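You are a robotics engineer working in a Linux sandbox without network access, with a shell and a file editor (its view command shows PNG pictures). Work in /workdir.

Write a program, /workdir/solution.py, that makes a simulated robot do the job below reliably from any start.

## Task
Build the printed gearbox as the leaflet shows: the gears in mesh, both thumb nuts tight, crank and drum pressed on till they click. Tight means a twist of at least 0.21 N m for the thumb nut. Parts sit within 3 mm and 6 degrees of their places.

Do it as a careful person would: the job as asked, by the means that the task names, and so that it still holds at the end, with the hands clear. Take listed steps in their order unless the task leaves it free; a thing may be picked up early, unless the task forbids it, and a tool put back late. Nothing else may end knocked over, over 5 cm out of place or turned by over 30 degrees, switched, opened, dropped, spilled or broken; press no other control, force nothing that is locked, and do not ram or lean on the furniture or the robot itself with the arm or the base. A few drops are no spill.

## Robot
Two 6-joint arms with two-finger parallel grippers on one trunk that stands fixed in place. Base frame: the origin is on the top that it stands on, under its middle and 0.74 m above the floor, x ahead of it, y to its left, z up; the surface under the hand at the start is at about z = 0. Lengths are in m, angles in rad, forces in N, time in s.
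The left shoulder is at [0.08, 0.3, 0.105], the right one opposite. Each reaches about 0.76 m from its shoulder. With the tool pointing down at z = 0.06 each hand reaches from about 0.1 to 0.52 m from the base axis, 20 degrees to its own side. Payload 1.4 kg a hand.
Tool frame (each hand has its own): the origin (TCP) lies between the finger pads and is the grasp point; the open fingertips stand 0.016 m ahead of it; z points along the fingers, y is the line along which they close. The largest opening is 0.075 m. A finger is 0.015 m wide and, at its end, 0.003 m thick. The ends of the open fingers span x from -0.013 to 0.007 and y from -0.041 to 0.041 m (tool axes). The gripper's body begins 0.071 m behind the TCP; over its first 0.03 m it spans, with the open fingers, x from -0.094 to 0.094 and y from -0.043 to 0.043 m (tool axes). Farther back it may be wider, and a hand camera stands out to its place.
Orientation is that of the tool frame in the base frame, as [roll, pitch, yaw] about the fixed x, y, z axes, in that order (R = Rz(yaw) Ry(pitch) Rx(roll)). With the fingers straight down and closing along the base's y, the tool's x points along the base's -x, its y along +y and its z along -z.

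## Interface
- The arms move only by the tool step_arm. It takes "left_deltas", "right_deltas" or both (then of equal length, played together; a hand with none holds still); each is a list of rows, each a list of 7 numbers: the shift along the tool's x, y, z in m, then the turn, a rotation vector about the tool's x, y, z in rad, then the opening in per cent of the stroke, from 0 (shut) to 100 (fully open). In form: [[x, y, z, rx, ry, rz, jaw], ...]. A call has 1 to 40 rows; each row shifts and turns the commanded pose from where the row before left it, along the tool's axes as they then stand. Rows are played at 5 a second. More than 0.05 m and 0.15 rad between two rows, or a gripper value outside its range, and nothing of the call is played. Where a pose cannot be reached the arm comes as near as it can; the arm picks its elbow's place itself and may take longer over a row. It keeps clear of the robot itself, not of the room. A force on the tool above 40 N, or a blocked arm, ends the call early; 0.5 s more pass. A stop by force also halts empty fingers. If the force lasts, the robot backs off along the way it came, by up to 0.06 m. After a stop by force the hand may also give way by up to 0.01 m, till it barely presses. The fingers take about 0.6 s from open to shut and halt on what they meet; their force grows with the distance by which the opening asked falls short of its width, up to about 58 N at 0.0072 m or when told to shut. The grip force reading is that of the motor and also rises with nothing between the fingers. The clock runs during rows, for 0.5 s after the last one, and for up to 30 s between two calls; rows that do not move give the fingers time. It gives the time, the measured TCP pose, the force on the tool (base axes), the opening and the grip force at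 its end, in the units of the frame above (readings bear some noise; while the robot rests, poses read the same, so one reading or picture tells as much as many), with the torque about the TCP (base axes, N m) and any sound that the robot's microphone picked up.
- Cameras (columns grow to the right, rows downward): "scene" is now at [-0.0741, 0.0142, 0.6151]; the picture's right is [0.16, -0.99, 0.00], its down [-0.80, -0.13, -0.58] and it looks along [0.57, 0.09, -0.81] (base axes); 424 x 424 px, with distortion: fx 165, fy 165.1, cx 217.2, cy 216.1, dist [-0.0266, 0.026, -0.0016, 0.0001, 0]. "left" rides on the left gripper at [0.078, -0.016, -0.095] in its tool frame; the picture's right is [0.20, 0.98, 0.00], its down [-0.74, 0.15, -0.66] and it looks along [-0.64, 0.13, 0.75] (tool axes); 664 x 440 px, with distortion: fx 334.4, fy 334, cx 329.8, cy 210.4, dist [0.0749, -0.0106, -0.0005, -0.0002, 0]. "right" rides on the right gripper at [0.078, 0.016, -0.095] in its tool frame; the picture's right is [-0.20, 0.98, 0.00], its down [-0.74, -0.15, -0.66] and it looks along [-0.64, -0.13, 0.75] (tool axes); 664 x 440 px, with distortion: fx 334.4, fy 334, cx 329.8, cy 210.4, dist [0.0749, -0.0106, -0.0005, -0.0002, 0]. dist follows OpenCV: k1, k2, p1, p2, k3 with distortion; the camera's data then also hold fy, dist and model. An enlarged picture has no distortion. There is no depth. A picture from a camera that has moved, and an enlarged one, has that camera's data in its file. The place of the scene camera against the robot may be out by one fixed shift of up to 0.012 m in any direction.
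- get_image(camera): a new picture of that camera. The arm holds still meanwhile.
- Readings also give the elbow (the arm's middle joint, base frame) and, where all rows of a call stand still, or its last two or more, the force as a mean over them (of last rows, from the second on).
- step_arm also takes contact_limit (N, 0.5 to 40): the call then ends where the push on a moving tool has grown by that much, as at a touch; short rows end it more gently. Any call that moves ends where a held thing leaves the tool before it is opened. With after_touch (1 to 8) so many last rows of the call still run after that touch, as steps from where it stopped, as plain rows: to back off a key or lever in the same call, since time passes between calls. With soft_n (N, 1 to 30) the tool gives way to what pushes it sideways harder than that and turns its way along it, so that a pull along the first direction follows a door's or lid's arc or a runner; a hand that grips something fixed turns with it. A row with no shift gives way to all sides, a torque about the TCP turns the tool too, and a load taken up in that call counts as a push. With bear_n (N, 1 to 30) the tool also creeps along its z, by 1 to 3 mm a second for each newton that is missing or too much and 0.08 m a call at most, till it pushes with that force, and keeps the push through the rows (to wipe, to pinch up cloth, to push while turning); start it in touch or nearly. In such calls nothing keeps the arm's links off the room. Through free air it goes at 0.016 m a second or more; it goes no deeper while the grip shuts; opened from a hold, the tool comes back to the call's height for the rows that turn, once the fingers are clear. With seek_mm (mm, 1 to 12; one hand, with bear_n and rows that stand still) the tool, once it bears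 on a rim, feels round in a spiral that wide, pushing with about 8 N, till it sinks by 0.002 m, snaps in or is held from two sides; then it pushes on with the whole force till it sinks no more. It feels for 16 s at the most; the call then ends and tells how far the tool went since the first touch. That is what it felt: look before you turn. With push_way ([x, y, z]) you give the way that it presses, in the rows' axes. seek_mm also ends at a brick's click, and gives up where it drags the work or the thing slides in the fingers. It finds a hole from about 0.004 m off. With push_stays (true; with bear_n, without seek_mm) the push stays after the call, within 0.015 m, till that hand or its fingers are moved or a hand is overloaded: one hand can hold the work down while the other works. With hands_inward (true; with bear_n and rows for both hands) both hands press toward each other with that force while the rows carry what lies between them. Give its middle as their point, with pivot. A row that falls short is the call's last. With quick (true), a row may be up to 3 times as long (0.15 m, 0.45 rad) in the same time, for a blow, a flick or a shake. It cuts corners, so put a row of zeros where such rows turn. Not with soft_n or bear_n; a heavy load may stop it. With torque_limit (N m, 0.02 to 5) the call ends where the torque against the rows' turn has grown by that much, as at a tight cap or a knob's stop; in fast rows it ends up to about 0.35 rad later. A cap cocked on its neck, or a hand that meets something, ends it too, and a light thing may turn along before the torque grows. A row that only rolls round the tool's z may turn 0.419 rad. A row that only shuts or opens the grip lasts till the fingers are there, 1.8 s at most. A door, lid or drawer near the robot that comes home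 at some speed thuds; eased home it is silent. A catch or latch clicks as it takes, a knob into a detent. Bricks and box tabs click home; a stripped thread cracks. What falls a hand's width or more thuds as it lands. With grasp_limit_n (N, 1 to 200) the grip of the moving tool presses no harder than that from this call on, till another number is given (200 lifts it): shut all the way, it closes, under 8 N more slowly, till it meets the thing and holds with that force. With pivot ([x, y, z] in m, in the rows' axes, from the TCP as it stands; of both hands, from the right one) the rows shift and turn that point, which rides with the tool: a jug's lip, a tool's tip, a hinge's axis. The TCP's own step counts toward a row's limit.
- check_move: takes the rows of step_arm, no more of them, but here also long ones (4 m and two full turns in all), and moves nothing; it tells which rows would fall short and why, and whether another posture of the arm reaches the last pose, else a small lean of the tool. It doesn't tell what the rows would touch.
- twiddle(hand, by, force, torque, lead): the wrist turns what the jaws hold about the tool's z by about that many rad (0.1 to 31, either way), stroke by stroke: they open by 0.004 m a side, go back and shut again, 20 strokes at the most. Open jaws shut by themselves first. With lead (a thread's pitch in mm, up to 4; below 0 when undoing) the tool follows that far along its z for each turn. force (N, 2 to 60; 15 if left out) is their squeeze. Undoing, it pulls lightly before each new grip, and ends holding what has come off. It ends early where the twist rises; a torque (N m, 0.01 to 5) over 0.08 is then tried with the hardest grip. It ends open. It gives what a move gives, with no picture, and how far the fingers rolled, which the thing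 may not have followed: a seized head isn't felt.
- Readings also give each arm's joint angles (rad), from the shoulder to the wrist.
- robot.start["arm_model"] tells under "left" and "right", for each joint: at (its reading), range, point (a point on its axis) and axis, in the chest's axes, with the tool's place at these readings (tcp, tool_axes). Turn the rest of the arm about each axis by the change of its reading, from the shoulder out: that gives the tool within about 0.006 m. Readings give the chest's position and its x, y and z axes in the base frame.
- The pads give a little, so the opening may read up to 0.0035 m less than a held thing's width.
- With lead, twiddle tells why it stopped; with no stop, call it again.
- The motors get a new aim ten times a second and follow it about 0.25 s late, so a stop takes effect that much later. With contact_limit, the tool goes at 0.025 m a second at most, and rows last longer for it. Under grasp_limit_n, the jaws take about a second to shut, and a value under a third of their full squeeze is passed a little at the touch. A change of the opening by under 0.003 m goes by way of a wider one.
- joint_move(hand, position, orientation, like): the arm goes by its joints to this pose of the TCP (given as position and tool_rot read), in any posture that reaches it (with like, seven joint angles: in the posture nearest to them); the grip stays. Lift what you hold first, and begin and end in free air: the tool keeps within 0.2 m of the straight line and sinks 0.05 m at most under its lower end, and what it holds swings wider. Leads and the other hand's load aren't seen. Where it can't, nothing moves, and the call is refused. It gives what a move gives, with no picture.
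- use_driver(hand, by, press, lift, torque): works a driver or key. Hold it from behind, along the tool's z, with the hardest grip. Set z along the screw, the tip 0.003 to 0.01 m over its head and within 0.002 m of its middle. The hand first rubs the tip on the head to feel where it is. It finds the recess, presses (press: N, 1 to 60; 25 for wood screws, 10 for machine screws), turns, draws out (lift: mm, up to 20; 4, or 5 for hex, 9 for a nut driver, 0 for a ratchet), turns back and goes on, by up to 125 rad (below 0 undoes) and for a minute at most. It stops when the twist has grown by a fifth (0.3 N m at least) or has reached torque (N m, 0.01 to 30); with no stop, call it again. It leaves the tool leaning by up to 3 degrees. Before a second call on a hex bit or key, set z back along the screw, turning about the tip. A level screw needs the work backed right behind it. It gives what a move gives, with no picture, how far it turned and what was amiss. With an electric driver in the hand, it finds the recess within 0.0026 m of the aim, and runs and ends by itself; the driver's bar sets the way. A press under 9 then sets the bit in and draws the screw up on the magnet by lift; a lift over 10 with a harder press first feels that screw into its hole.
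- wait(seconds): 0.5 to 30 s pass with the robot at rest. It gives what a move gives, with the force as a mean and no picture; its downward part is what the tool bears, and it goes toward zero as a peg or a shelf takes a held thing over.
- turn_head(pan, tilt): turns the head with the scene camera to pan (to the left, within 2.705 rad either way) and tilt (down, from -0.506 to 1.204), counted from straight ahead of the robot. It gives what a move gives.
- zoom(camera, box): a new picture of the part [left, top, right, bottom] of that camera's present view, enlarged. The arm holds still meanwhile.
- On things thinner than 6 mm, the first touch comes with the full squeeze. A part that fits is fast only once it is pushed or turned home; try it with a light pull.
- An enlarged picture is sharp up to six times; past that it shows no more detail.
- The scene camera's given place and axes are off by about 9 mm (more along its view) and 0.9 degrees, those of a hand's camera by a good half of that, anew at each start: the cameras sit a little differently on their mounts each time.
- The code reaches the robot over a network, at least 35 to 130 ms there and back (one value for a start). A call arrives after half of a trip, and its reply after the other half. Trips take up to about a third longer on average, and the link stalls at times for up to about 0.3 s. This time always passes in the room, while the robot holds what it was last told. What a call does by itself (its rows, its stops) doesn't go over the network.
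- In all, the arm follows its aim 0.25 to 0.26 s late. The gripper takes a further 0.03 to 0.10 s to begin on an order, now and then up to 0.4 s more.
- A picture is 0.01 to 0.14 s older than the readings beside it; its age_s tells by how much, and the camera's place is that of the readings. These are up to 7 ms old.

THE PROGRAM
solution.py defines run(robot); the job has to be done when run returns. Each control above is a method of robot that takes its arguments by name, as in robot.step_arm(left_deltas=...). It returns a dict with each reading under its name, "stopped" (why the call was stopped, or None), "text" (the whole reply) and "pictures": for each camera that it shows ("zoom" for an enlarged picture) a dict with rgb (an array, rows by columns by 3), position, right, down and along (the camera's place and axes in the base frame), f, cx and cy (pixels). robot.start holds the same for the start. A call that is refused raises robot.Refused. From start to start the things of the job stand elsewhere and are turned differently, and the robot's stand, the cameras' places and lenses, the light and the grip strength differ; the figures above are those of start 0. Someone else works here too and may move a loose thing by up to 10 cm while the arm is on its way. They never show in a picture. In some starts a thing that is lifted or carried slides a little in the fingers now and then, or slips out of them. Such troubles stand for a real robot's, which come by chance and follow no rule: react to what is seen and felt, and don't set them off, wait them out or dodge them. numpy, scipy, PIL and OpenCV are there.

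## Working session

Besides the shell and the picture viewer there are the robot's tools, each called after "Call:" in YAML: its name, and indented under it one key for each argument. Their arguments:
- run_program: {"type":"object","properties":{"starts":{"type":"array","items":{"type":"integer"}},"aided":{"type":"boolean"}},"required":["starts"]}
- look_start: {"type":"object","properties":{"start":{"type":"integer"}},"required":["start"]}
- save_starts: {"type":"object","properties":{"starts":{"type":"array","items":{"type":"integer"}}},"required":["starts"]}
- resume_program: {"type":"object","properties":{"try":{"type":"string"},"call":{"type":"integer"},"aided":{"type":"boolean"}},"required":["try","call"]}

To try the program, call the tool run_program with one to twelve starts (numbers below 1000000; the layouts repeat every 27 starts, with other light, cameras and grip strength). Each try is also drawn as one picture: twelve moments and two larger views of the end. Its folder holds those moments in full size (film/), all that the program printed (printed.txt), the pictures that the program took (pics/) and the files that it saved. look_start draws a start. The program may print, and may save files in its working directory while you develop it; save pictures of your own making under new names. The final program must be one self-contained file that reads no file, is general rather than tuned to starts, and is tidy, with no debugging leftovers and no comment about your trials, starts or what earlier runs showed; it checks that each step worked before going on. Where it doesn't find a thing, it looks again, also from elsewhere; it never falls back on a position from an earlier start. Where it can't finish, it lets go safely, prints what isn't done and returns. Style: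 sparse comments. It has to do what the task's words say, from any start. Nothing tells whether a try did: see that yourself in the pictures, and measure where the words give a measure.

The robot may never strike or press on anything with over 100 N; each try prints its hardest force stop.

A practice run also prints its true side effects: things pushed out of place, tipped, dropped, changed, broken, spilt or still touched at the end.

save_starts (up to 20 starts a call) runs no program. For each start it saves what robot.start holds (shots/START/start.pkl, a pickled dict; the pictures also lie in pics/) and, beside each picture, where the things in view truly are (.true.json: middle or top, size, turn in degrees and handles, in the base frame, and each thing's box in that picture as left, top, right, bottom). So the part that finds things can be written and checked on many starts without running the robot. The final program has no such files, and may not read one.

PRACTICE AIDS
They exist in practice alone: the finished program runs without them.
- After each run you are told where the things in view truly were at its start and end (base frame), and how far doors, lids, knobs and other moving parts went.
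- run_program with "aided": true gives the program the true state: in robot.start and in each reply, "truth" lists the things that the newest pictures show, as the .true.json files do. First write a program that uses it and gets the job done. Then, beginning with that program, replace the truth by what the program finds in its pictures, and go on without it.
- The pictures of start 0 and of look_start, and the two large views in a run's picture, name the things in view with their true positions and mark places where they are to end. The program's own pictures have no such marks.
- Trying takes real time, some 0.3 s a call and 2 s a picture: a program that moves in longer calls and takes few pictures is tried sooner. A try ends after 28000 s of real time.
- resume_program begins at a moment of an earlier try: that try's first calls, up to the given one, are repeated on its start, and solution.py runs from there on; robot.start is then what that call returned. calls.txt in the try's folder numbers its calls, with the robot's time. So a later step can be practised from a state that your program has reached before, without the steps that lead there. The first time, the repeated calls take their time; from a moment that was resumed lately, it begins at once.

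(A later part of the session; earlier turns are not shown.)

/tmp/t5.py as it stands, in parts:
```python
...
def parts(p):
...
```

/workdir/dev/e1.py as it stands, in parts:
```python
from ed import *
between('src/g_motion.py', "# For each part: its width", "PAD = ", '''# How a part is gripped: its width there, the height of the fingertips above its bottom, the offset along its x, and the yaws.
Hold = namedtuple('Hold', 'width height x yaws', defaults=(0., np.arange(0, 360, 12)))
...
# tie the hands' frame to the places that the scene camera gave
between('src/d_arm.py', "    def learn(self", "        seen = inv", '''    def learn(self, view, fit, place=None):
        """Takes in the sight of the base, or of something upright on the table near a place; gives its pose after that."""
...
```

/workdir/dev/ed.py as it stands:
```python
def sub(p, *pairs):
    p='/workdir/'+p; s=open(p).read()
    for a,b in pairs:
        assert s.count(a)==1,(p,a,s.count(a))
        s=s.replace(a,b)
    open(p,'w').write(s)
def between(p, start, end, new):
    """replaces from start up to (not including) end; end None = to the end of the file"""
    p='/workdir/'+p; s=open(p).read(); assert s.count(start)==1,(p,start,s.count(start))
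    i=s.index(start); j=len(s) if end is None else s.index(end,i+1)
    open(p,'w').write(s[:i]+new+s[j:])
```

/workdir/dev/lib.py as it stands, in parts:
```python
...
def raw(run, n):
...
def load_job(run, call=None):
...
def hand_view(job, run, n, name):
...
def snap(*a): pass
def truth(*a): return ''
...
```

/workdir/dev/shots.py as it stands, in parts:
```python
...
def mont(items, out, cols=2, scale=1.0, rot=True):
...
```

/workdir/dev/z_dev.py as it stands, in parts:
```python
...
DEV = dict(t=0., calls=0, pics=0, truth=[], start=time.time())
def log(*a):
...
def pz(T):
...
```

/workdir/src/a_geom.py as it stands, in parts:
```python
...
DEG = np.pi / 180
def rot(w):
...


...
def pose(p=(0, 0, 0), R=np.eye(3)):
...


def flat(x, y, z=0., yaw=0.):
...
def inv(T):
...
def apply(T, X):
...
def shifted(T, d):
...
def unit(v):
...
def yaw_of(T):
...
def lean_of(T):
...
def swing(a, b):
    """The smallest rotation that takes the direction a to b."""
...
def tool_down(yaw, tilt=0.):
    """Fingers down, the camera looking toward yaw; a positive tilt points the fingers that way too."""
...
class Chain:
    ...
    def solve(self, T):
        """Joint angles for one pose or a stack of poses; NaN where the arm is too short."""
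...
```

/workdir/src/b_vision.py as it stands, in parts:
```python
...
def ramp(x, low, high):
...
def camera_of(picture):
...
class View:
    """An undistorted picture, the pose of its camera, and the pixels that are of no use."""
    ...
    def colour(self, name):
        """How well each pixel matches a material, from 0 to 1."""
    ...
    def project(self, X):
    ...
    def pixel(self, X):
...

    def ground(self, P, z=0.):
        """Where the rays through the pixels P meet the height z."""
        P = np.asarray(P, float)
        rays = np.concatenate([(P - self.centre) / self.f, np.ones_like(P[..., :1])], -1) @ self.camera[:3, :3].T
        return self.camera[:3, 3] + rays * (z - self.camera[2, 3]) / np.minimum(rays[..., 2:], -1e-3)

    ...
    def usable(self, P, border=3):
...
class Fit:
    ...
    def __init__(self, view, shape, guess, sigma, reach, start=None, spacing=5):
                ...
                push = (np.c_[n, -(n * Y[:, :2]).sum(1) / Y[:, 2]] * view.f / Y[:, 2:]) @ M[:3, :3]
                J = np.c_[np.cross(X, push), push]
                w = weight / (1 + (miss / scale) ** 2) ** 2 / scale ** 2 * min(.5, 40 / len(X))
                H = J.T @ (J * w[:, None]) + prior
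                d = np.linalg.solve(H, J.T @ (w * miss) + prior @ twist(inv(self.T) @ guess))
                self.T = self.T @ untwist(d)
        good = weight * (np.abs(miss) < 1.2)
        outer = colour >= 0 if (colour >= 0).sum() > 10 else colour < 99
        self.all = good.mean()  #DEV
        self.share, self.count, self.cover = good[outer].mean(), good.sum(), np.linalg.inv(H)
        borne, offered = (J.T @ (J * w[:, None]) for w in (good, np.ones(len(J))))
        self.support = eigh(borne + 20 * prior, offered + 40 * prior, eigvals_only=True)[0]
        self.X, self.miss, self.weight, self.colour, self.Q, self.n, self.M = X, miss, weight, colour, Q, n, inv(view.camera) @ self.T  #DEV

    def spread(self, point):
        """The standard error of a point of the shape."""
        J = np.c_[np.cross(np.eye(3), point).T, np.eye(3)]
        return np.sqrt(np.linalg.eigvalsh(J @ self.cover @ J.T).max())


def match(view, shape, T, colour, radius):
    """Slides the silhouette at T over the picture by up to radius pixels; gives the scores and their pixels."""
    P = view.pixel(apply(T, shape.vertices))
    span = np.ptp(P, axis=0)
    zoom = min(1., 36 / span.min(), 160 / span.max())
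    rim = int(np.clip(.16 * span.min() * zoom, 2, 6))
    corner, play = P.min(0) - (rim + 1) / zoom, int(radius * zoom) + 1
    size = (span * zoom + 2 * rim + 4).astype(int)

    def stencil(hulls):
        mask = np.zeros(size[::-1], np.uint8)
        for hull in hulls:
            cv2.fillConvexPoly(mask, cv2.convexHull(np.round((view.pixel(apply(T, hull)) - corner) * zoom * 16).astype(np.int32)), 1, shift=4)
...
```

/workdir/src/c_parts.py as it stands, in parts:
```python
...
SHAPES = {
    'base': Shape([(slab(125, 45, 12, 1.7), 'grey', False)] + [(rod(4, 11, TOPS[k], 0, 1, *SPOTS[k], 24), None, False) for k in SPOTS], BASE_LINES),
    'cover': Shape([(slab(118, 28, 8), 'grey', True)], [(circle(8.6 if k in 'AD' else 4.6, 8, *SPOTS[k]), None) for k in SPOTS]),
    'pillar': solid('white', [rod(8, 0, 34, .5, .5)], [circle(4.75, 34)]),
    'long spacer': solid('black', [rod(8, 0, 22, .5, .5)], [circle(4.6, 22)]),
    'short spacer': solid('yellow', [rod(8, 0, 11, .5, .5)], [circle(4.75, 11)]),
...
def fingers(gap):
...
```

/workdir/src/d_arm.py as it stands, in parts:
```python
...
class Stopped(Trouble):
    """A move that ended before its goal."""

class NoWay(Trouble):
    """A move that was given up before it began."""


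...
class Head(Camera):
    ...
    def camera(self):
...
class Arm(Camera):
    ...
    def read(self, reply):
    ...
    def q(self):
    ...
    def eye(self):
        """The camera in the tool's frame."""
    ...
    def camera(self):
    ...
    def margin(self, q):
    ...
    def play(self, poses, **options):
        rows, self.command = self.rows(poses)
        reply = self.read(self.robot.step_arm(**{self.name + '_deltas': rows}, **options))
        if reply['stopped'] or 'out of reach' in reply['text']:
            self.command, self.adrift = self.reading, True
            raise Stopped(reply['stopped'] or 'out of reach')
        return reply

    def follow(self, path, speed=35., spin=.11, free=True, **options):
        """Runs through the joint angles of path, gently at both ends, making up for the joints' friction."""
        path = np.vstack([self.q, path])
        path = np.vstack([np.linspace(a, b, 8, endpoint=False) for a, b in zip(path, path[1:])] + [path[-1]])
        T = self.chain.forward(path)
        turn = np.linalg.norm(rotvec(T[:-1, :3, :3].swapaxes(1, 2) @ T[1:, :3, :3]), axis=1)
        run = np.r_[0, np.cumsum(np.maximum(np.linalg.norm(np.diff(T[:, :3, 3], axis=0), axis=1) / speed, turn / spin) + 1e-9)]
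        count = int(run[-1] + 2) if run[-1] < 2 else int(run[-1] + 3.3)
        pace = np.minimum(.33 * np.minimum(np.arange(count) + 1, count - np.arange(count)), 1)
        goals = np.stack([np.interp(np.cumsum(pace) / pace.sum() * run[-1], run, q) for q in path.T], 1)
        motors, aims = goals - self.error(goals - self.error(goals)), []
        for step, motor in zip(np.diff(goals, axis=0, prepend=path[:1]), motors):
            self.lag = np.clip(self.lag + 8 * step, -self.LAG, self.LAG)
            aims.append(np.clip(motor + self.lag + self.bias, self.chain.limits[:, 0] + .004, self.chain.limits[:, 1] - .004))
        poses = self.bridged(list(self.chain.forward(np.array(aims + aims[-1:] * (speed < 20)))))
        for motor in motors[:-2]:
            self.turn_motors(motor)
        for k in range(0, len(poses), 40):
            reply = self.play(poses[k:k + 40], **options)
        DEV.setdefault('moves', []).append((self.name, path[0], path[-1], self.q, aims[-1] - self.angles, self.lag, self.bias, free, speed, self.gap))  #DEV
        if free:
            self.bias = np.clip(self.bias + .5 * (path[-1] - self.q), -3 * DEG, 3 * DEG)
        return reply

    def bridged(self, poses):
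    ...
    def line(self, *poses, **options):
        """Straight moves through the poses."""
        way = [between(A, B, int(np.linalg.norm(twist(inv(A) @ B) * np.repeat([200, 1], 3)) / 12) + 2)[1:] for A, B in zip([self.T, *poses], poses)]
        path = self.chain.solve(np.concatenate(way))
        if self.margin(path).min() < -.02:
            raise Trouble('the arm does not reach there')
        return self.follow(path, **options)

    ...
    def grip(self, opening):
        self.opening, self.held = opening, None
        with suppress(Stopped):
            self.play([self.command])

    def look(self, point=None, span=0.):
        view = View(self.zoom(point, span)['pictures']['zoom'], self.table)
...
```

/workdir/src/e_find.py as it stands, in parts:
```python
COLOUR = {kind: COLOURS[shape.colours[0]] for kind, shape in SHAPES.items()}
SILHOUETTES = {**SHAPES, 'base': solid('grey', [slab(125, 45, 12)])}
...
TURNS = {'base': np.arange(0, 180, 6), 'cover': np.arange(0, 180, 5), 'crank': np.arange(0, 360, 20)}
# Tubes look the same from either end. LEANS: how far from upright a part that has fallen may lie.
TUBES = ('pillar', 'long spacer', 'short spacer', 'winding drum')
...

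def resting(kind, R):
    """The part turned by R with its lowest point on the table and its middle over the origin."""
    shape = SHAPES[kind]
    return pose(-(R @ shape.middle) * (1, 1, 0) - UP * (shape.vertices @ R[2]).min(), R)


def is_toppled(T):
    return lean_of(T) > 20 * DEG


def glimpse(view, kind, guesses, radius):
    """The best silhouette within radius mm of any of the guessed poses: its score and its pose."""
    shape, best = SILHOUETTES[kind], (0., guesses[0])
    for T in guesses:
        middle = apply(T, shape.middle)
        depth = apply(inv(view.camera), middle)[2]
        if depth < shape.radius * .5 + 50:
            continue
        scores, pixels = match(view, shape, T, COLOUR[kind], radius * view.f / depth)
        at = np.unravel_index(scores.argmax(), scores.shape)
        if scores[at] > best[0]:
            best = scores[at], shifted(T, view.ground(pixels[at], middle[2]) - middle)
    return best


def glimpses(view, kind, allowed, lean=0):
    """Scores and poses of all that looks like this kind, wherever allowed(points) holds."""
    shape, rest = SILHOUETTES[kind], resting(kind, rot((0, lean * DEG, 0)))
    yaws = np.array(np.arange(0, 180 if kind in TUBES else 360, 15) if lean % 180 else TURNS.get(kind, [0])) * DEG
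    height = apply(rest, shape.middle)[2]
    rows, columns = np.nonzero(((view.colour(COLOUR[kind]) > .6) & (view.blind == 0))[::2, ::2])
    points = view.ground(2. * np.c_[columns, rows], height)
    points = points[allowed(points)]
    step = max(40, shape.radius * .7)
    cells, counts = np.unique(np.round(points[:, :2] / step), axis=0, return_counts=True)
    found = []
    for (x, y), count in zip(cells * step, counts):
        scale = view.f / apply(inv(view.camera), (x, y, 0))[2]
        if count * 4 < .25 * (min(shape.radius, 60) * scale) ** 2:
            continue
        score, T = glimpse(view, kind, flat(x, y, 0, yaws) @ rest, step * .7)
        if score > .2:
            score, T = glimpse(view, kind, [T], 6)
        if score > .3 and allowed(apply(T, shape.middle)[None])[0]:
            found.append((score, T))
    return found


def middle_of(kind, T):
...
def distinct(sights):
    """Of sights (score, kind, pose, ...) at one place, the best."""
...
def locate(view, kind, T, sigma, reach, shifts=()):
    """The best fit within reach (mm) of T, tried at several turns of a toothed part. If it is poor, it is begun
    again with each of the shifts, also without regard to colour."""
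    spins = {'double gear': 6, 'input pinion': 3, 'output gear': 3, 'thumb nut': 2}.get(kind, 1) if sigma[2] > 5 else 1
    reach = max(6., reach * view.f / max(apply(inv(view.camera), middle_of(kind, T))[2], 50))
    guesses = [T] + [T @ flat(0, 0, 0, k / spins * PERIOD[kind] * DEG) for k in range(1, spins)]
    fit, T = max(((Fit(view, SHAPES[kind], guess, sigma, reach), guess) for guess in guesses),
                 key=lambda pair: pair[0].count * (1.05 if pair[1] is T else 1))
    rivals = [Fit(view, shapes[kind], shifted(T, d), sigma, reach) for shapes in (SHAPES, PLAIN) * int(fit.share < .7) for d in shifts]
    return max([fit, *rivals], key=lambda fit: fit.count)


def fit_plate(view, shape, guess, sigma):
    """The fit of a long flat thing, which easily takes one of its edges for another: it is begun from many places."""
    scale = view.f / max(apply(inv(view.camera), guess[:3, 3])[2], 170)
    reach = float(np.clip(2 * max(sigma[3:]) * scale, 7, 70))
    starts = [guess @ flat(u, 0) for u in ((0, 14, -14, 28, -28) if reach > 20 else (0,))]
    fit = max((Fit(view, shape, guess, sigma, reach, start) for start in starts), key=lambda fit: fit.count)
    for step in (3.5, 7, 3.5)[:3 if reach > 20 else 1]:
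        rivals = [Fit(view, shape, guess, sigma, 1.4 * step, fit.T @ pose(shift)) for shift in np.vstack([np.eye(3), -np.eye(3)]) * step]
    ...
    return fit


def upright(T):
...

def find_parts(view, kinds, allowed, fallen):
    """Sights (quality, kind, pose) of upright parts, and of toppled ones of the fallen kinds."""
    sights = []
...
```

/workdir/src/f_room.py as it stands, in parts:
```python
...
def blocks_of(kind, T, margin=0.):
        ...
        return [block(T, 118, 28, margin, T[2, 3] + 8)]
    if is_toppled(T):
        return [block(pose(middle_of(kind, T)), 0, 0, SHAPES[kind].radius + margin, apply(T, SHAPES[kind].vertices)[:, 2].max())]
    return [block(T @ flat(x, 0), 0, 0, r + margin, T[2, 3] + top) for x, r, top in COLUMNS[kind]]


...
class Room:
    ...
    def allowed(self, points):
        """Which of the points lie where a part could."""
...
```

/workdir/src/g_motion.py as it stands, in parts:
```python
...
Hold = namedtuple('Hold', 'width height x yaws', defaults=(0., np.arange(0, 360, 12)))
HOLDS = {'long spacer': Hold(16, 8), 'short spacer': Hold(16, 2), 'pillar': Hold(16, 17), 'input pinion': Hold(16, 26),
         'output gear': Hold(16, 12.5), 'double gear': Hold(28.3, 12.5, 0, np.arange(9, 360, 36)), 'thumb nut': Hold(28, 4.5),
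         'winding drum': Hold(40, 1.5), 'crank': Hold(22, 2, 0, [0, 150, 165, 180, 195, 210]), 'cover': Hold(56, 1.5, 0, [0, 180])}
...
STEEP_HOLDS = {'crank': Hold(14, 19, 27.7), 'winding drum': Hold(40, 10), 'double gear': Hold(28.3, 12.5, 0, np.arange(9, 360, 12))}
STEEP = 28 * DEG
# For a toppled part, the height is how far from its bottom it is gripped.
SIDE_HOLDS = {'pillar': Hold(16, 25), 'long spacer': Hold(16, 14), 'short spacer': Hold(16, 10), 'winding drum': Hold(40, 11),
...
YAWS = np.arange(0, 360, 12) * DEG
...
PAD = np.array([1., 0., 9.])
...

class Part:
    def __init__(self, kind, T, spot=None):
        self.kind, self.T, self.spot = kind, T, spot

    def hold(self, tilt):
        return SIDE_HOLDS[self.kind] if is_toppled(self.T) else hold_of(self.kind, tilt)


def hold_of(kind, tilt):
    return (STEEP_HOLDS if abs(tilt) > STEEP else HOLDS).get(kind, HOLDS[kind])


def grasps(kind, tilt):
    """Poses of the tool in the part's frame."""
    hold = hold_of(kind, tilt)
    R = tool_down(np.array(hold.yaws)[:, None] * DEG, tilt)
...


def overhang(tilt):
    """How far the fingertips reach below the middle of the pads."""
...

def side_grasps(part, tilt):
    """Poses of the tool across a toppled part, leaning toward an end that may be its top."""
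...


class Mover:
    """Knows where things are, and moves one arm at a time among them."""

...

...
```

```bash
cd /workdir/dev && cat > v2.py <<'E'
from lib import *
ims=[]
def last_scan(run, call):
    ns=sorted(int(f.split('/')[-1][:-4]) for f in glob.glob(f'/workdir/runs/{run}/raw/*.pkl'))
    out=[]
    for n in ns:
        if n<=call:
            p=raw(run,n)['pictures']['zoom']
            if p['position'][2]>.55: out.append(n)
    return out[-10:]
import sys
for run,call in (('033_start0',1903),('033_start7',1775)):
    ns=sorted(int(f.split('/')[-1][:-4]) for f in glob.glob(f'/workdir/runs/{run}/raw/*.pkl'))
    ns=[n for n in ns if call-60<n<=call and raw(run,n)['pictures']['zoom']['position'][2]>.55][-10:]
    print(ns)
    p=raw(run,ns[1])['pictures']['zoom']; ims.append((f'{run} {ns[1]}',(255*(p['rgb']/255.)**.7).astype(np.uint8)))
mont(ims,'/workdir/pics/a.png',2,1.2)
E
python3 v2.py
```

```text
[1853, 1854, 1855, 1856, 1857, 1858, 1859, 1860, 1861, 1862]
[1755, 1756, 1757, 1758, 1759, 1760, 1761, 1762, 1763, 1764]
```

View /workdir/pics/a.png

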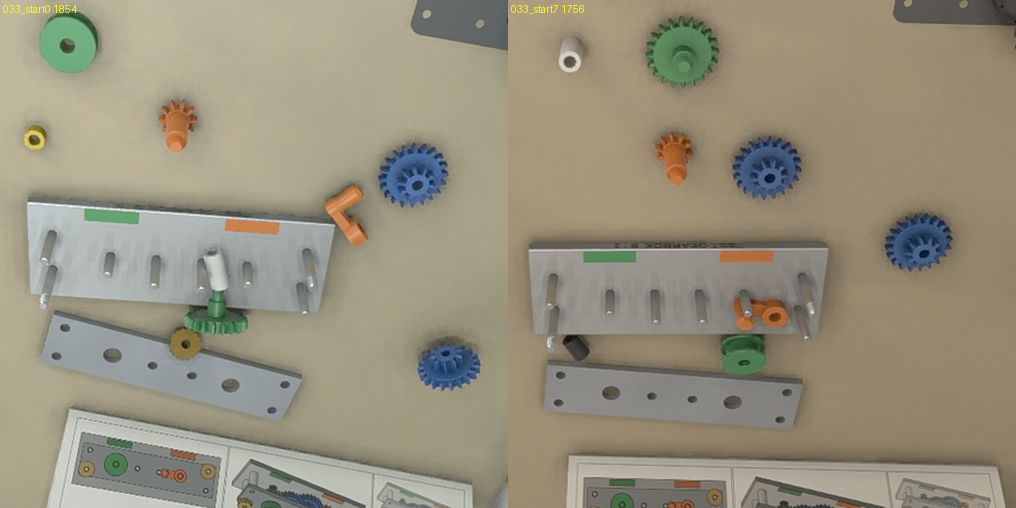

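```bash
cd /workdir/dev && cat > v3.py <<'E'
from lib import *
run='033_start0'; job=load_job(run,867)
ims=[]
def add(v,name):
    lv=v.level; scale=v.f/apply(inv(v.camera),(306,99,19))[2]
    k=max(1,int(scale*2.5)); small=np.clip(lv[::k,::k]*100+128,0,255).astype(np.uint8)
    bg=(cv2.resize(cv2.medianBlur(small,21),lv.shape[::-1]).astype(np.float32)-128)/100
    P=v.pixel(np.array([306,99,19.])); s=int(70*scale)
    for n,a in ((name,(255*(v.rgb/255.)**.7)),('lv-bg',np.repeat(np.clip(128+400*(lv-bg),0,255)[...,None],3,2)),('w',np.repeat((255*v.colour('white')*ramp(lv-bg,.05,.15))[...,None],3,2))):
        ims.append((n,cv2.resize(cv2.getRectSubPix(a.astype(np.uint8),(2*s,2*s),tuple(map(float,P))),(250,250))))
v=View(raw(run,1854)['pictures']['zoom'],np.float32(job.head.table)); v.camera=v.camera@job.head.slip; add(v,'scene')
c=0
for f in sorted(glob.glob(f'/workdir/runs/{run}/snap/*_search.jpg')):
    n=int(f.split('/')[-1].split('_')[0])
    if 600<n<867:
        p=raw(run,n)['pictures']['zoom']; name='left' if abs(p['f']-raw(run,n)['pictures']['zoom']['f'])<1e-6 else 'right'
        for name in ('left','right'):
            arm=job.arms[name=='right']; q=arm.chain.solve(camera_of(p)@inv(arm.mount))
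            if abs(p['cx']-0)>0 and arm.chain.margin(q)>0 and abs(q[4]-np.pi/2)<.45:
                arm,v=hand_view(job,run,n,name); X=apply(inv(v.camera),(306,99,19))
                if v.usable(v.project(X),40) and X[2]<300 and c<3 and np.linalg.norm(X[:2]/X[2])<.7: add(v,f'{n}{name}'); c+=1; print(n,name,X)
                break
mont(ims,'/workdir/pics/a.png',6,1)
E
python3 v3.py
```

```text
Traceback (most recent call last):
  File "/workdir/dev/v3.py", line 2, in <module>
    run='033_start0'; job=load_job(run,867)
                          ~~~~~~~~^^^^^^^^^
  File "/workdir/dev/lib.py", line 34, in load_job
    return U(open(fs[k],'rb')).load()
           ~~~~~~~~~~~~~~~~~~~~~~~~^^
  File "/workdir/dev/lib.py", line 31, in persistent_load
    def persistent_load(s, k): return R if k == 'spy' else globals()[k]
                                                           ~~~~~~~~~^^^
KeyError: 'DropJob'
```

```bash
cd /workdir/dev && sed -i "s/return R if k == 'spy' else globals()\[k\]/return R if k == 'spy' else globals().get(k, Job)/" lib.py && python3 v3.py
```

```text
650 left [-109.15  -41.53  252.7 ]
852 left [-110.35  -39.25  254.38]
```

View /workdir/pics/a.png

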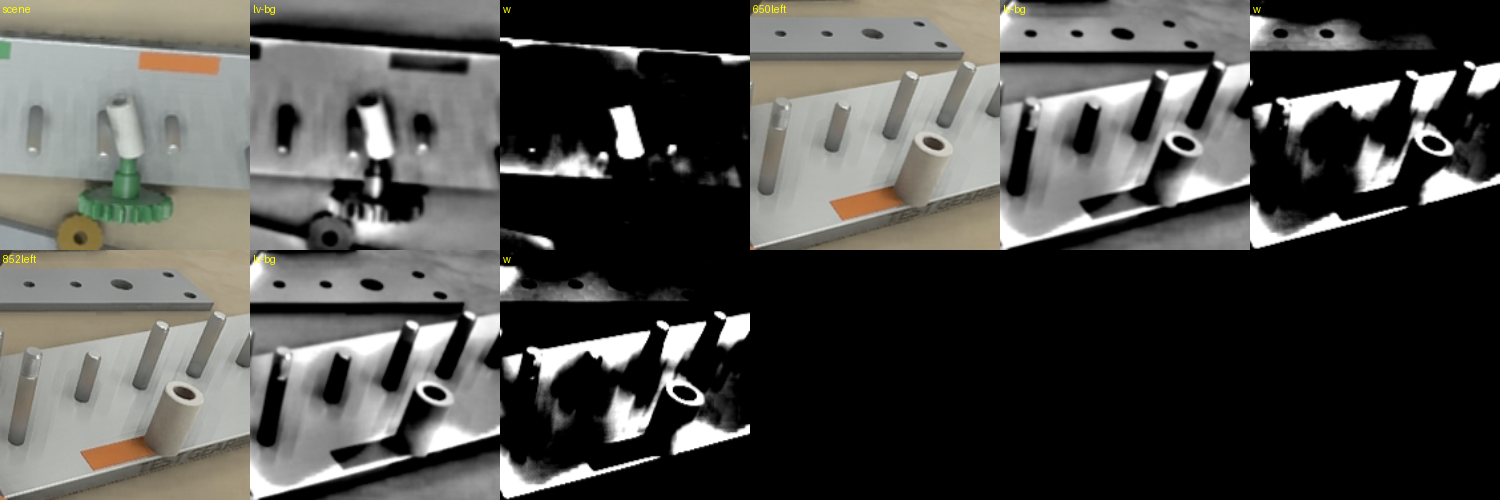

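```bash
cd /workdir && grep -h -e "left the" -e "leaves" -e "slipp" runs/034_start*/log.txt | cut -c1-260 | head -8; echo; awk -F'[][ ]' '$2>=462 && $2<=478' runs/034_start30/log.txt | cut -c1-230
```

```text
[216 322s]    < step_arm {} stopped in row 12 (left hand): the held thing left the tool; the commanded pose is now the measured one heard: thud
[216 322s] TROUBLE Stopped('stopped in row 12 (left hand): the held thing left the tool; the commanded pose is now the measured one') 
[595 1096s]    < step_arm {} stopped in row 8 (left hand): the held thing left the tool; the commanded pose is now the measured one 
[595 1096s] TROUBLE Stopped('stopped in row 8 (left hand): the held thing left the tool; the commanded pose is now the measured one') 
[388 552s]    < step_arm {} stopped in row 9 (right hand): the held thing left the tool; the commanded pose is now the measured one 
[388 552s] TROUBLE Stopped('stopped in row 9 (right hand): the held thing left the tool; the commanded pose is now the measured one') 
[560 916s]    < step_arm {} stopped in row 10 (right hand): the held thing left the tool; the commanded pose is now the measured one heard: thud
[560 916s] TROUBLE Stopped('stopped in row 10 (right hand): the held thing left the tool; the commanded pose is now the measured one') 

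[463 776s]   stroke 1944 Tz 0.07 F [ 2.3 -2.1  4.7] miss [-0.2 -0.2  1.6] gap 26.20
[467 796s]   stroke 2160 Tz 0.11 F [ 3.7 -0.1  7.6] miss [-0.4 -0.5  1.8] gap 26.30
[471 806s]    < step_arm {'torque_limit': 0.24} stopped in row 3 (left hand): the force on the tool passed its limit at 40 N (the readings are from after the stop); the commanded pose is now the measured one 
```

```bash
cd /workdir && grep -n -A12 "^\[467 " runs/034_start30/log.txt | cut -c1-250; grep -h snug runs/034_start*/log.txt | cut -c1-150 | head -24
```

```text
298:[467 796s]   stroke 2160 Tz 0.11 F [ 3.7 -0.1  7.6] miss [-0.4 -0.5  1.8] gap 26.30
299-[471 806s]    < step_arm {'torque_limit': 0.24} stopped in row 3 (left hand): the force on the tool passed its limit at 40 N (the readings are from after the stop); the commanded pose is now the measured one 
300-[479 816s]   snug 2184 [0.06, 0.05, 0.04, 0.04, 0.05, 0.06, 0.03, 0.05]
301-[479 816s]   stroke 2184 Tz 0.05 F [ 0.3  4.  17.2] miss [-0.4 -0.8  2.9] gap 0.00
302-[483 823s]    < step_arm {'torque_limit': 0.29} stopped in row 7 (left hand): the torque grew by the amount asked; the commanded pose is now the measured one 
303-[485 826s]   snug 2226 [0.34, 0.51]
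304-[486 828s]    < step_arm {} None left hand out of reach, approached as far as the arm can: row 1 (row 1: the arm can't take that pose from this posture; short by 0.0 m and 0.07 rad)
305-[489 830s]   base left sigma [0.4 0.4 0.5 1.9 2.  1.4] share 0.80 support 0.44 n 105 miss [-0.2 -0.4 -0.  -2.7 -0.3 -1.2]
306-[490 830s]   seated thumb nut share 0.66 n 188 off [0.  0.4 1.9 2.  0.1 0.6] yawsd 0.27 truth [306. 265.  61.] err [-0.7  5.8 -1.8] yaw 61.0 tilt 0
307-[490 830s] STEP thumb nut threaded 2 left cost 0.73 tilt 0.00 (185.1 52.0 0.0 yaw 0.5 lean 0.0)
308-[491 830s]   travel left stops 2 lack 0.00
309-[493 838s]   sight thumb nut score 0.94 share 0.85 moved [-0.9 -0.1  2.3] (184.2 51.9 2.3 yaw 2.2 lean 0.7) truth [184.  51.   7.] err [0.2 1.  2.3] yaw 39.0 tilt 0
310-[495 840s]   sight thumb nut score 0.93 share 0.84 moved [-1.2  0.7  0.2] (183.0 52.6 2.4 yaw 2.2 lean 0.5) truth [184.  51.   7.] err [-1.   1.7  2.4] yaw 39.0 tilt 0
[544 869s]   snug 2202 [-0.14, 0.27, 0.53]
[646 1104s]   snug 2196 [0.0, 0.48]
[479 816s]   snug 2184 [0.06, 0.05, 0.04, 0.04, 0.05, 0.06, 0.03, 0.05]
[485 826s]   snug 2226 [0.34, 0.51]
[543 943s]   snug 678 [0.04, 0.04, 0.03, 0.05, 0.06, 0.06, 0.07, 0.02]
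[576 1074s]   snug 2202 [0.48]
[450 747s]   snug 2202 [0.16, 0.62]
[517 844s]   snug 384 [-0.02, 0.07, 0.11, 0.07, 0.05, 0.06, 0.07, 0.06]
[541 919s]   snug 1200 [0.02, 0.05, 0.03, 0.09, 0.06, 0.06, 0.09, 0.07]
[563 1006s]   snug 2220 [0.41, 0.61]
[451 719s]   snug 2196 [-0.24, 0.23, 0.43, 0.51]
[517 828s]   snug 594 [0.02, 0.07, 0.06, 0.05, 0.07, 0.05, 0.06, 0.09]
[529 850s]   snug 726 [0.07, 0.07, 0.08, 0.08, 0.09, 0.05, 0.06, 0.06]
[563 977s]   snug 2226 [0.43, 0.48]
[486 668s]   snug 282 [0.04, 0.02, 0.06, 0.07, 0.05, 0.03, 0.03, 0.02]
[523 811s]   snug 2196 [0.46]
[582 890s]   snug 198 [0.03, 0.08, 0.07, 0.04, 0.05, 0.04, 0.06, 0.04]
[625 1055s]   snug 2208 [0.23, 0.41, 0.46]
[446 650s]   snug 246 [0.01, 0.06, 0.06, 0.06, 0.03, 0.05, 0.04, 0.05]
[462 685s]   snug 504 [0.06, 0.08, 0.05, 0.07, 0.06, 0.05, 0.07, 0.06]
[503 836s]   snug 2322 [-0.07, 0.29, 0.37, 0.45, 0.48]
[598 1074s]   snug 2196 [-0.09, 0.46]
[543 871s]   snug 2202 [-0.15, 0.26, 0.43, 0.48]
[715 1231s]   snug 2208 [0.15, 0.16, 0.18, 0.25, 0.26, 0.27, 0.36, 0.39]
```

```bash
cd /workdir && cp -r src dev/src_034 && cd dev && cat > e2.py <<'E'
from ed import *
sub('src/d_arm.py',
('''class NoWay(Trouble):''', '''class Dropped(Stopped):
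    """A move during which the part left the fingers."""


class NoWay(Trouble):'''),
('''        if reply['stopped'] or 'out of reach' in reply['text']:
            self.command, self.adrift = self.reading, True
            raise Stopped(reply['stopped'] or 'out of reach')
        return reply
''', '''        stop = reply['stopped'] or 'out of reach' * ('out of reach' in reply['text'])
        if stop:
            self.command, self.adrift = self.reading, True
        if self.held and (self.gap < self.width - 4 or 'left the tool' in stop):
            kind = self.held.kind
            self.grip(self.width + 8)
            raise Dropped(f'the {kind} slipped out of the fingers')
        if stop:
            raise Stopped(stop)
'''),
('''            reply = self.play(poses[k:k + 40], **options)''', '''            self.play(poses[k:k + 40], **options)'''),
('''3 * DEG, 3 * DEG)
        return reply
''', '''3 * DEG, 3 * DEG)
'''),
('''        return self.follow(path, **options)''', '''        self.follow(path, **options)'''),
('''        self.held, self.adrift, self.heard = None, False, \'\'''', '''        self.held, self.width, self.adrift, self.heard = None, 0., False, \'\''''),
('''            self.play([self.command])
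''', '''            self.play([self.command])
        self.width = self.gap
'''))
sub('src/b_vision.py',
('''    def spread(self, point):
        """The standard error of a point of the shape."""
        J = np.c_[np.cross(np.eye(3), point).T, np.eye(3)]
        return np.sqrt(np.linalg.eigvalsh(J @ self.cover @ J.T).max())

''', ''),
('''        self.all = good.mean()  #DEV
''', ''),
('''    def ground(self, P, z=0.):
        """Where the rays through the pixels P meet the height z."""
        P = np.asarray(P, float)
        rays = np.concatenate([(P - self.centre) / self.f, np.ones_like(P[..., :1])], -1) @ self.camera[:3, :3].T
''', '''    def scale(self, X):
        """Pixels to the mm at a point."""
        return self.f / max(apply(inv(self.camera), X)[2], 50)

    def ground(self, P, z=0.):
        """Where the rays through the pixels P meet the height z."""
        rays = np.concatenate([(P - self.centre) / self.f, np.ones_like(P[..., :1])], -1) @ self.camera[:3, :3].T
'''))
s=open('/workdir/src/b_vision.py').read().replace('#DEV\n\n\n\ndef match','#DEV\n\n\ndef match').replace('#DEV\n\ndef match','#DEV\n\n\ndef match'); open('/workdir/src/b_vision.py','w').write(s)
between('src/e_find.py', '# Tubes look the same', 'def resting', '''# These look the same from either end.
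TUBES = ('pillar', 'long spacer', 'short spacer', 'winding drum')


''')
between('src/e_find.py', 'def is_toppled', 'def glimpse(', '')
between('src/e_find.py', 'def glimpses', '    rows, columns', '''def glimpses(view, kind, allowed):
    """Scores and poses of all that looks like an upright part of this kind, wherever allowed(points) holds."""
    shape, yaws = SILHOUETTES[kind], np.array(TURNS.get(kind, [0])) * DEG
''')
sub('src/e_find.py',
('points = view.ground(2. * np.c_[columns, rows], height)', 'points = view.ground(2. * np.c_[columns, rows], shape.middle[2])'),
('''        scale = view.f / apply(inv(view.camera), (x, y, 0))[2]
        if count * 4 < .25 * (min(shape.radius, 60) * scale) ** 2:''', '''        if count * 4 < .25 * (min(shape.radius, 60) * view.scale((x, y, 0))) ** 2:'''),
('flat(x, y, 0, yaws) @ rest, step', 'flat(x, y, 0, yaws) @ resting(kind, np.eye(3)), step'),
('reach * view.f / max(apply(inv(view.camera), middle_of(kind, T))[2], 50))', 'reach * view.scale(middle_of(kind, T)))'),
('''    scale = view.f / max(apply(inv(view.camera), guess[:3, 3])[2], 170)
''', '''    scale = min(view.scale(guess[:3, 3]), view.f / 170)
'''))
between('src/e_find.py', 'def find_parts', None, '''def find_parts(view, kinds, allowed):
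    """Sights (quality, kind, pose) of upright parts."""
    sights = []
    for kind in kinds:
        for score, _, T in distinct([(score, kind, T) for score, T in glimpses(view, kind, allowed) if score > .45]):
            fit = locate(view, kind, T, (1, 1, 10, 5, 5, 2), 8 if kind == 'cover' else 5)
            sights.append((score * fit.share, kind, flat(*fit.T[:2, 3], 0, yaw_of(fit.T))))
    return [sight for sight in sights if sight[0] > .25]


def patches(view, kind, point):
    """Patches of a part's colour, as far away as point: how unlike the part each is in size, and the point under it."""
    mask = ((view.colour(COLOUR[kind]) > .5) & (view.blind == 0)).astype(np.uint8)
    for operation, mm in ((cv2.MORPH_OPEN, 2), (cv2.MORPH_CLOSE, 5)):
        mask = cv2.morphologyEx(mask, operation, cv2.getStructuringElement(cv2.MORPH_ELLIPSE, (int(mm * view.scale(point)) | 1,) * 2))
    _, _, stats, centres = cv2.connectedComponentsWithStats(mask)
    points = view.ground(centres[1:], point[2])
    unlike = [abs(np.log(area / (1.2 * SHAPES[kind].radius * view.scale(X)) ** 2)) for area, X in zip(stats[1:, 4], points)]
    return [patch for patch in zip(unlike, points) if patch[0] < 1.7]


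def orientations(kind):
    """Rotations that sample all the ways in which a part may lie."""
    step, spins = (30, np.arange(0, 360, 30)) if kind == 'crank' else (15, [0])
    return Rotation.from_euler('ZYZ', [(yaw, lean, spin) for lean in range(0, 91 if kind in TUBES else 181, step) for spin in spins
                                       for yaw in np.linspace(0, 360, int(360 * np.sin(lean * DEG) / step) + 1, endpoint=False)], degrees=True).as_matrix()


def any_pose(views, kind, point):
    """How surely, and in which pose, two views show a part that lies anyhow near a point."""
    middle, R, found = SHAPES[kind].middle, orientations(kind), []
    seen = [[glimpse(view, kind, [T], 12) for view in views] for T in pose(point - R @ middle, R)]
    for k, ((_, A), (_, B)) in enumerate(sorted(seen, key=lambda pair: -pair[0][0] - pair[1][0])[:12]):
        order = -1 if k % 2 else 1
        (one, other), (A, B) = views[::order], (A, B)[::order]
        first = locate(one, kind, A, (10, 10, 15, 6, 6, 6), 4)
        second = locate(other, kind, shifted(first.T, apply(B, middle) - apply(first.T, middle)), (2, 2, 10, 6, 6, 6), 4)
        apart = np.linalg.norm((first.T - second.T)[:3, 2]) + np.linalg.norm(apply(first.T, middle) - apply(second.T, middle)) / 150
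        found.append(((first.share + second.share) / 2 - apart, (first, second)[::order]))
    quality, fits = max(found, key=lambda f: f[0])
    for k in (0, 1): snap(f'any{k}_{kind}', views[k], fits[k])  #DEV
    log('  any', kind, quality, [round(float(f.share), 2) for f in fits], pz(fits[1].T), 'rivals', [(round(float(q), 2), int(lean_of(f[1].T) / DEG)) for q, f in found], truth(kind, middle_of(kind, fits[1].T)))  #DEV
    return quality, fits[1].T
''')
sub('src/f_room.py', ('    if is_toppled(T):\n', '    if lean_of(T) > 7 * DEG:\n'))

between('src/g_motion.py', '# For a toppled part', 'YAWS = ', '''# Holds on a part that has fallen; their height is that of the middle of the pads.
RESCUE_HOLDS = {'pillar': [Hold(16, 25), Hold(16, 17)], 'long spacer': [Hold(16, 14)], 'short spacer': [Hold(16, 9.5)],
                'winding drum': [Hold(40, 11)], 'thumb nut': [Hold(28, 11)], 'input pinion': [Hold(16, 37), Hold(16, 22)],
                'output gear': [Hold(54, 9), Hold(16, 21)], 'double gear': [Hold(54, 9), Hold(28.3, 21)],
                'crank': [Hold(14, 24, 27.7), Hold(22, 10)], 'cover': [Hold(56, 6, x) for x in (0, -70, 70)]}
# From how many degrees a part that is let go falls upright.
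RIGHTS_ITSELF = {'pillar': 12, 'input pinion': 15, 'long spacer': 20, 'thumb nut': 25, 'crank': 25, 'short spacer': 35,
                 'winding drum': 45, 'output gear': 55, 'double gear': 55, 'cover': 30}
''')
between('src/g_motion.py', 'class Part:', 'def grasps', '''class Part:
    """astray: it does not stand upright on the table."""

    def __init__(self, kind, T, spot=None, astray=False):
        self.kind, self.T, self.spot, self.astray = kind, T, spot, astray

    def holds(self, tilt):
        return RESCUE_HOLDS[self.kind] if self.astray else [hold_of(self.kind, tilt)]


def hold_of(kind, tilt):
    return (STEEP_HOLDS if abs(tilt) > STEEP else HOLDS).get(kind, HOLDS[kind])


''')
between('src/g_motion.py', 'def side_grasps', 'class Mover', '''def rescue_grasps(part, hold, tilt):
    """Poses of the tool that close square to the axis of a fallen part, and how far each is from pointing along it."""
    shape, axis, R = SHAPES[part.kind], part.T[:3, 2], tool_down(YAWS[:, None], tilt)
    if part.kind == 'cover':
        R = np.array([swing(r[:, 1], y) @ r for r in R for y in (part.T[:3, 1], -part.T[:3, 1]) if r[:, 1] @ y > .95] or R[:1])
    R = R[np.abs(R[:, :, 1] @ axis) < .3]
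    R = rot(unit(np.cross(axis, R[:, :, 1])) * np.arcsin(R[:, :, 1] @ axis)[:, None]) @ R
    along = -R[:, :, 2] @ axis
    side = np.where((along < 0) & (part.kind in TUBES), -1, 1)
    points = apply(part.T, (hold.x, 0, shape.middle[2])) + np.outer(side * (hold.height - shape.middle[2]), axis)
    floor = apply(part.T, shape.vertices)[:, 2].min() + 1.5 + overhang(tilt) + np.abs(R[:, 2, 1]) * (hold.width / 2 + 9)
    points[:, 2] = np.maximum(points[:, 2], floor)
    return pose(points - R @ PAD, R), np.arccos(np.clip(side * along, -1, 1))


''')
E
python3 e2.py; sed -n 1,30p ../src/e_find.py
```

```text
COLOUR = {kind: COLOURS[shape.colours[0]] for kind, shape in SHAPES.items()}
SILHOUETTES = {**SHAPES, 'base': solid('grey', [slab(125, 45, 12)])}
# The turn after which a part looks the same again; 0 for a round one.
PERIOD = {'base': 360, 'cover': 180, 'crank': 360, 'thumb nut': 20, 'input pinion': 36, 'output gear': 18, 'double gear': 36}
TURNS = {'base': np.arange(0, 180, 6), 'cover': np.arange(0, 180, 5), 'crank': np.arange(0, 360, 20)}
# These look the same from either end.
TUBES = ('pillar', 'long spacer', 'short spacer', 'winding drum')


def resting(kind, R):
    """The part turned by R with its lowest point on the table and its middle over the origin."""
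    shape = SHAPES[kind]
    return pose(-(R @ shape.middle) * (1, 1, 0) - UP * (shape.vertices @ R[2]).min(), R)


def glimpse(view, kind, guesses, radius):
    """The best silhouette within radius mm of any of the guessed poses: its score and its pose."""
    shape, best = SILHOUETTES[kind], (0., guesses[0])
    for T in guesses:
        middle = apply(T, shape.middle)
        depth = apply(inv(view.camera), middle)[2]
        if depth < shape.radius * .5 + 50:
            continue
        scores, pixels = match(view, shape, T, COLOUR[kind], radius * view.f / depth)
        at = np.unravel_index(scores.argmax(), scores.shape)
        if scores[at] > best[0]:
            best = scores[at], shifted(T, view.ground(pixels[at], middle[2]) - middle)
    return best
```

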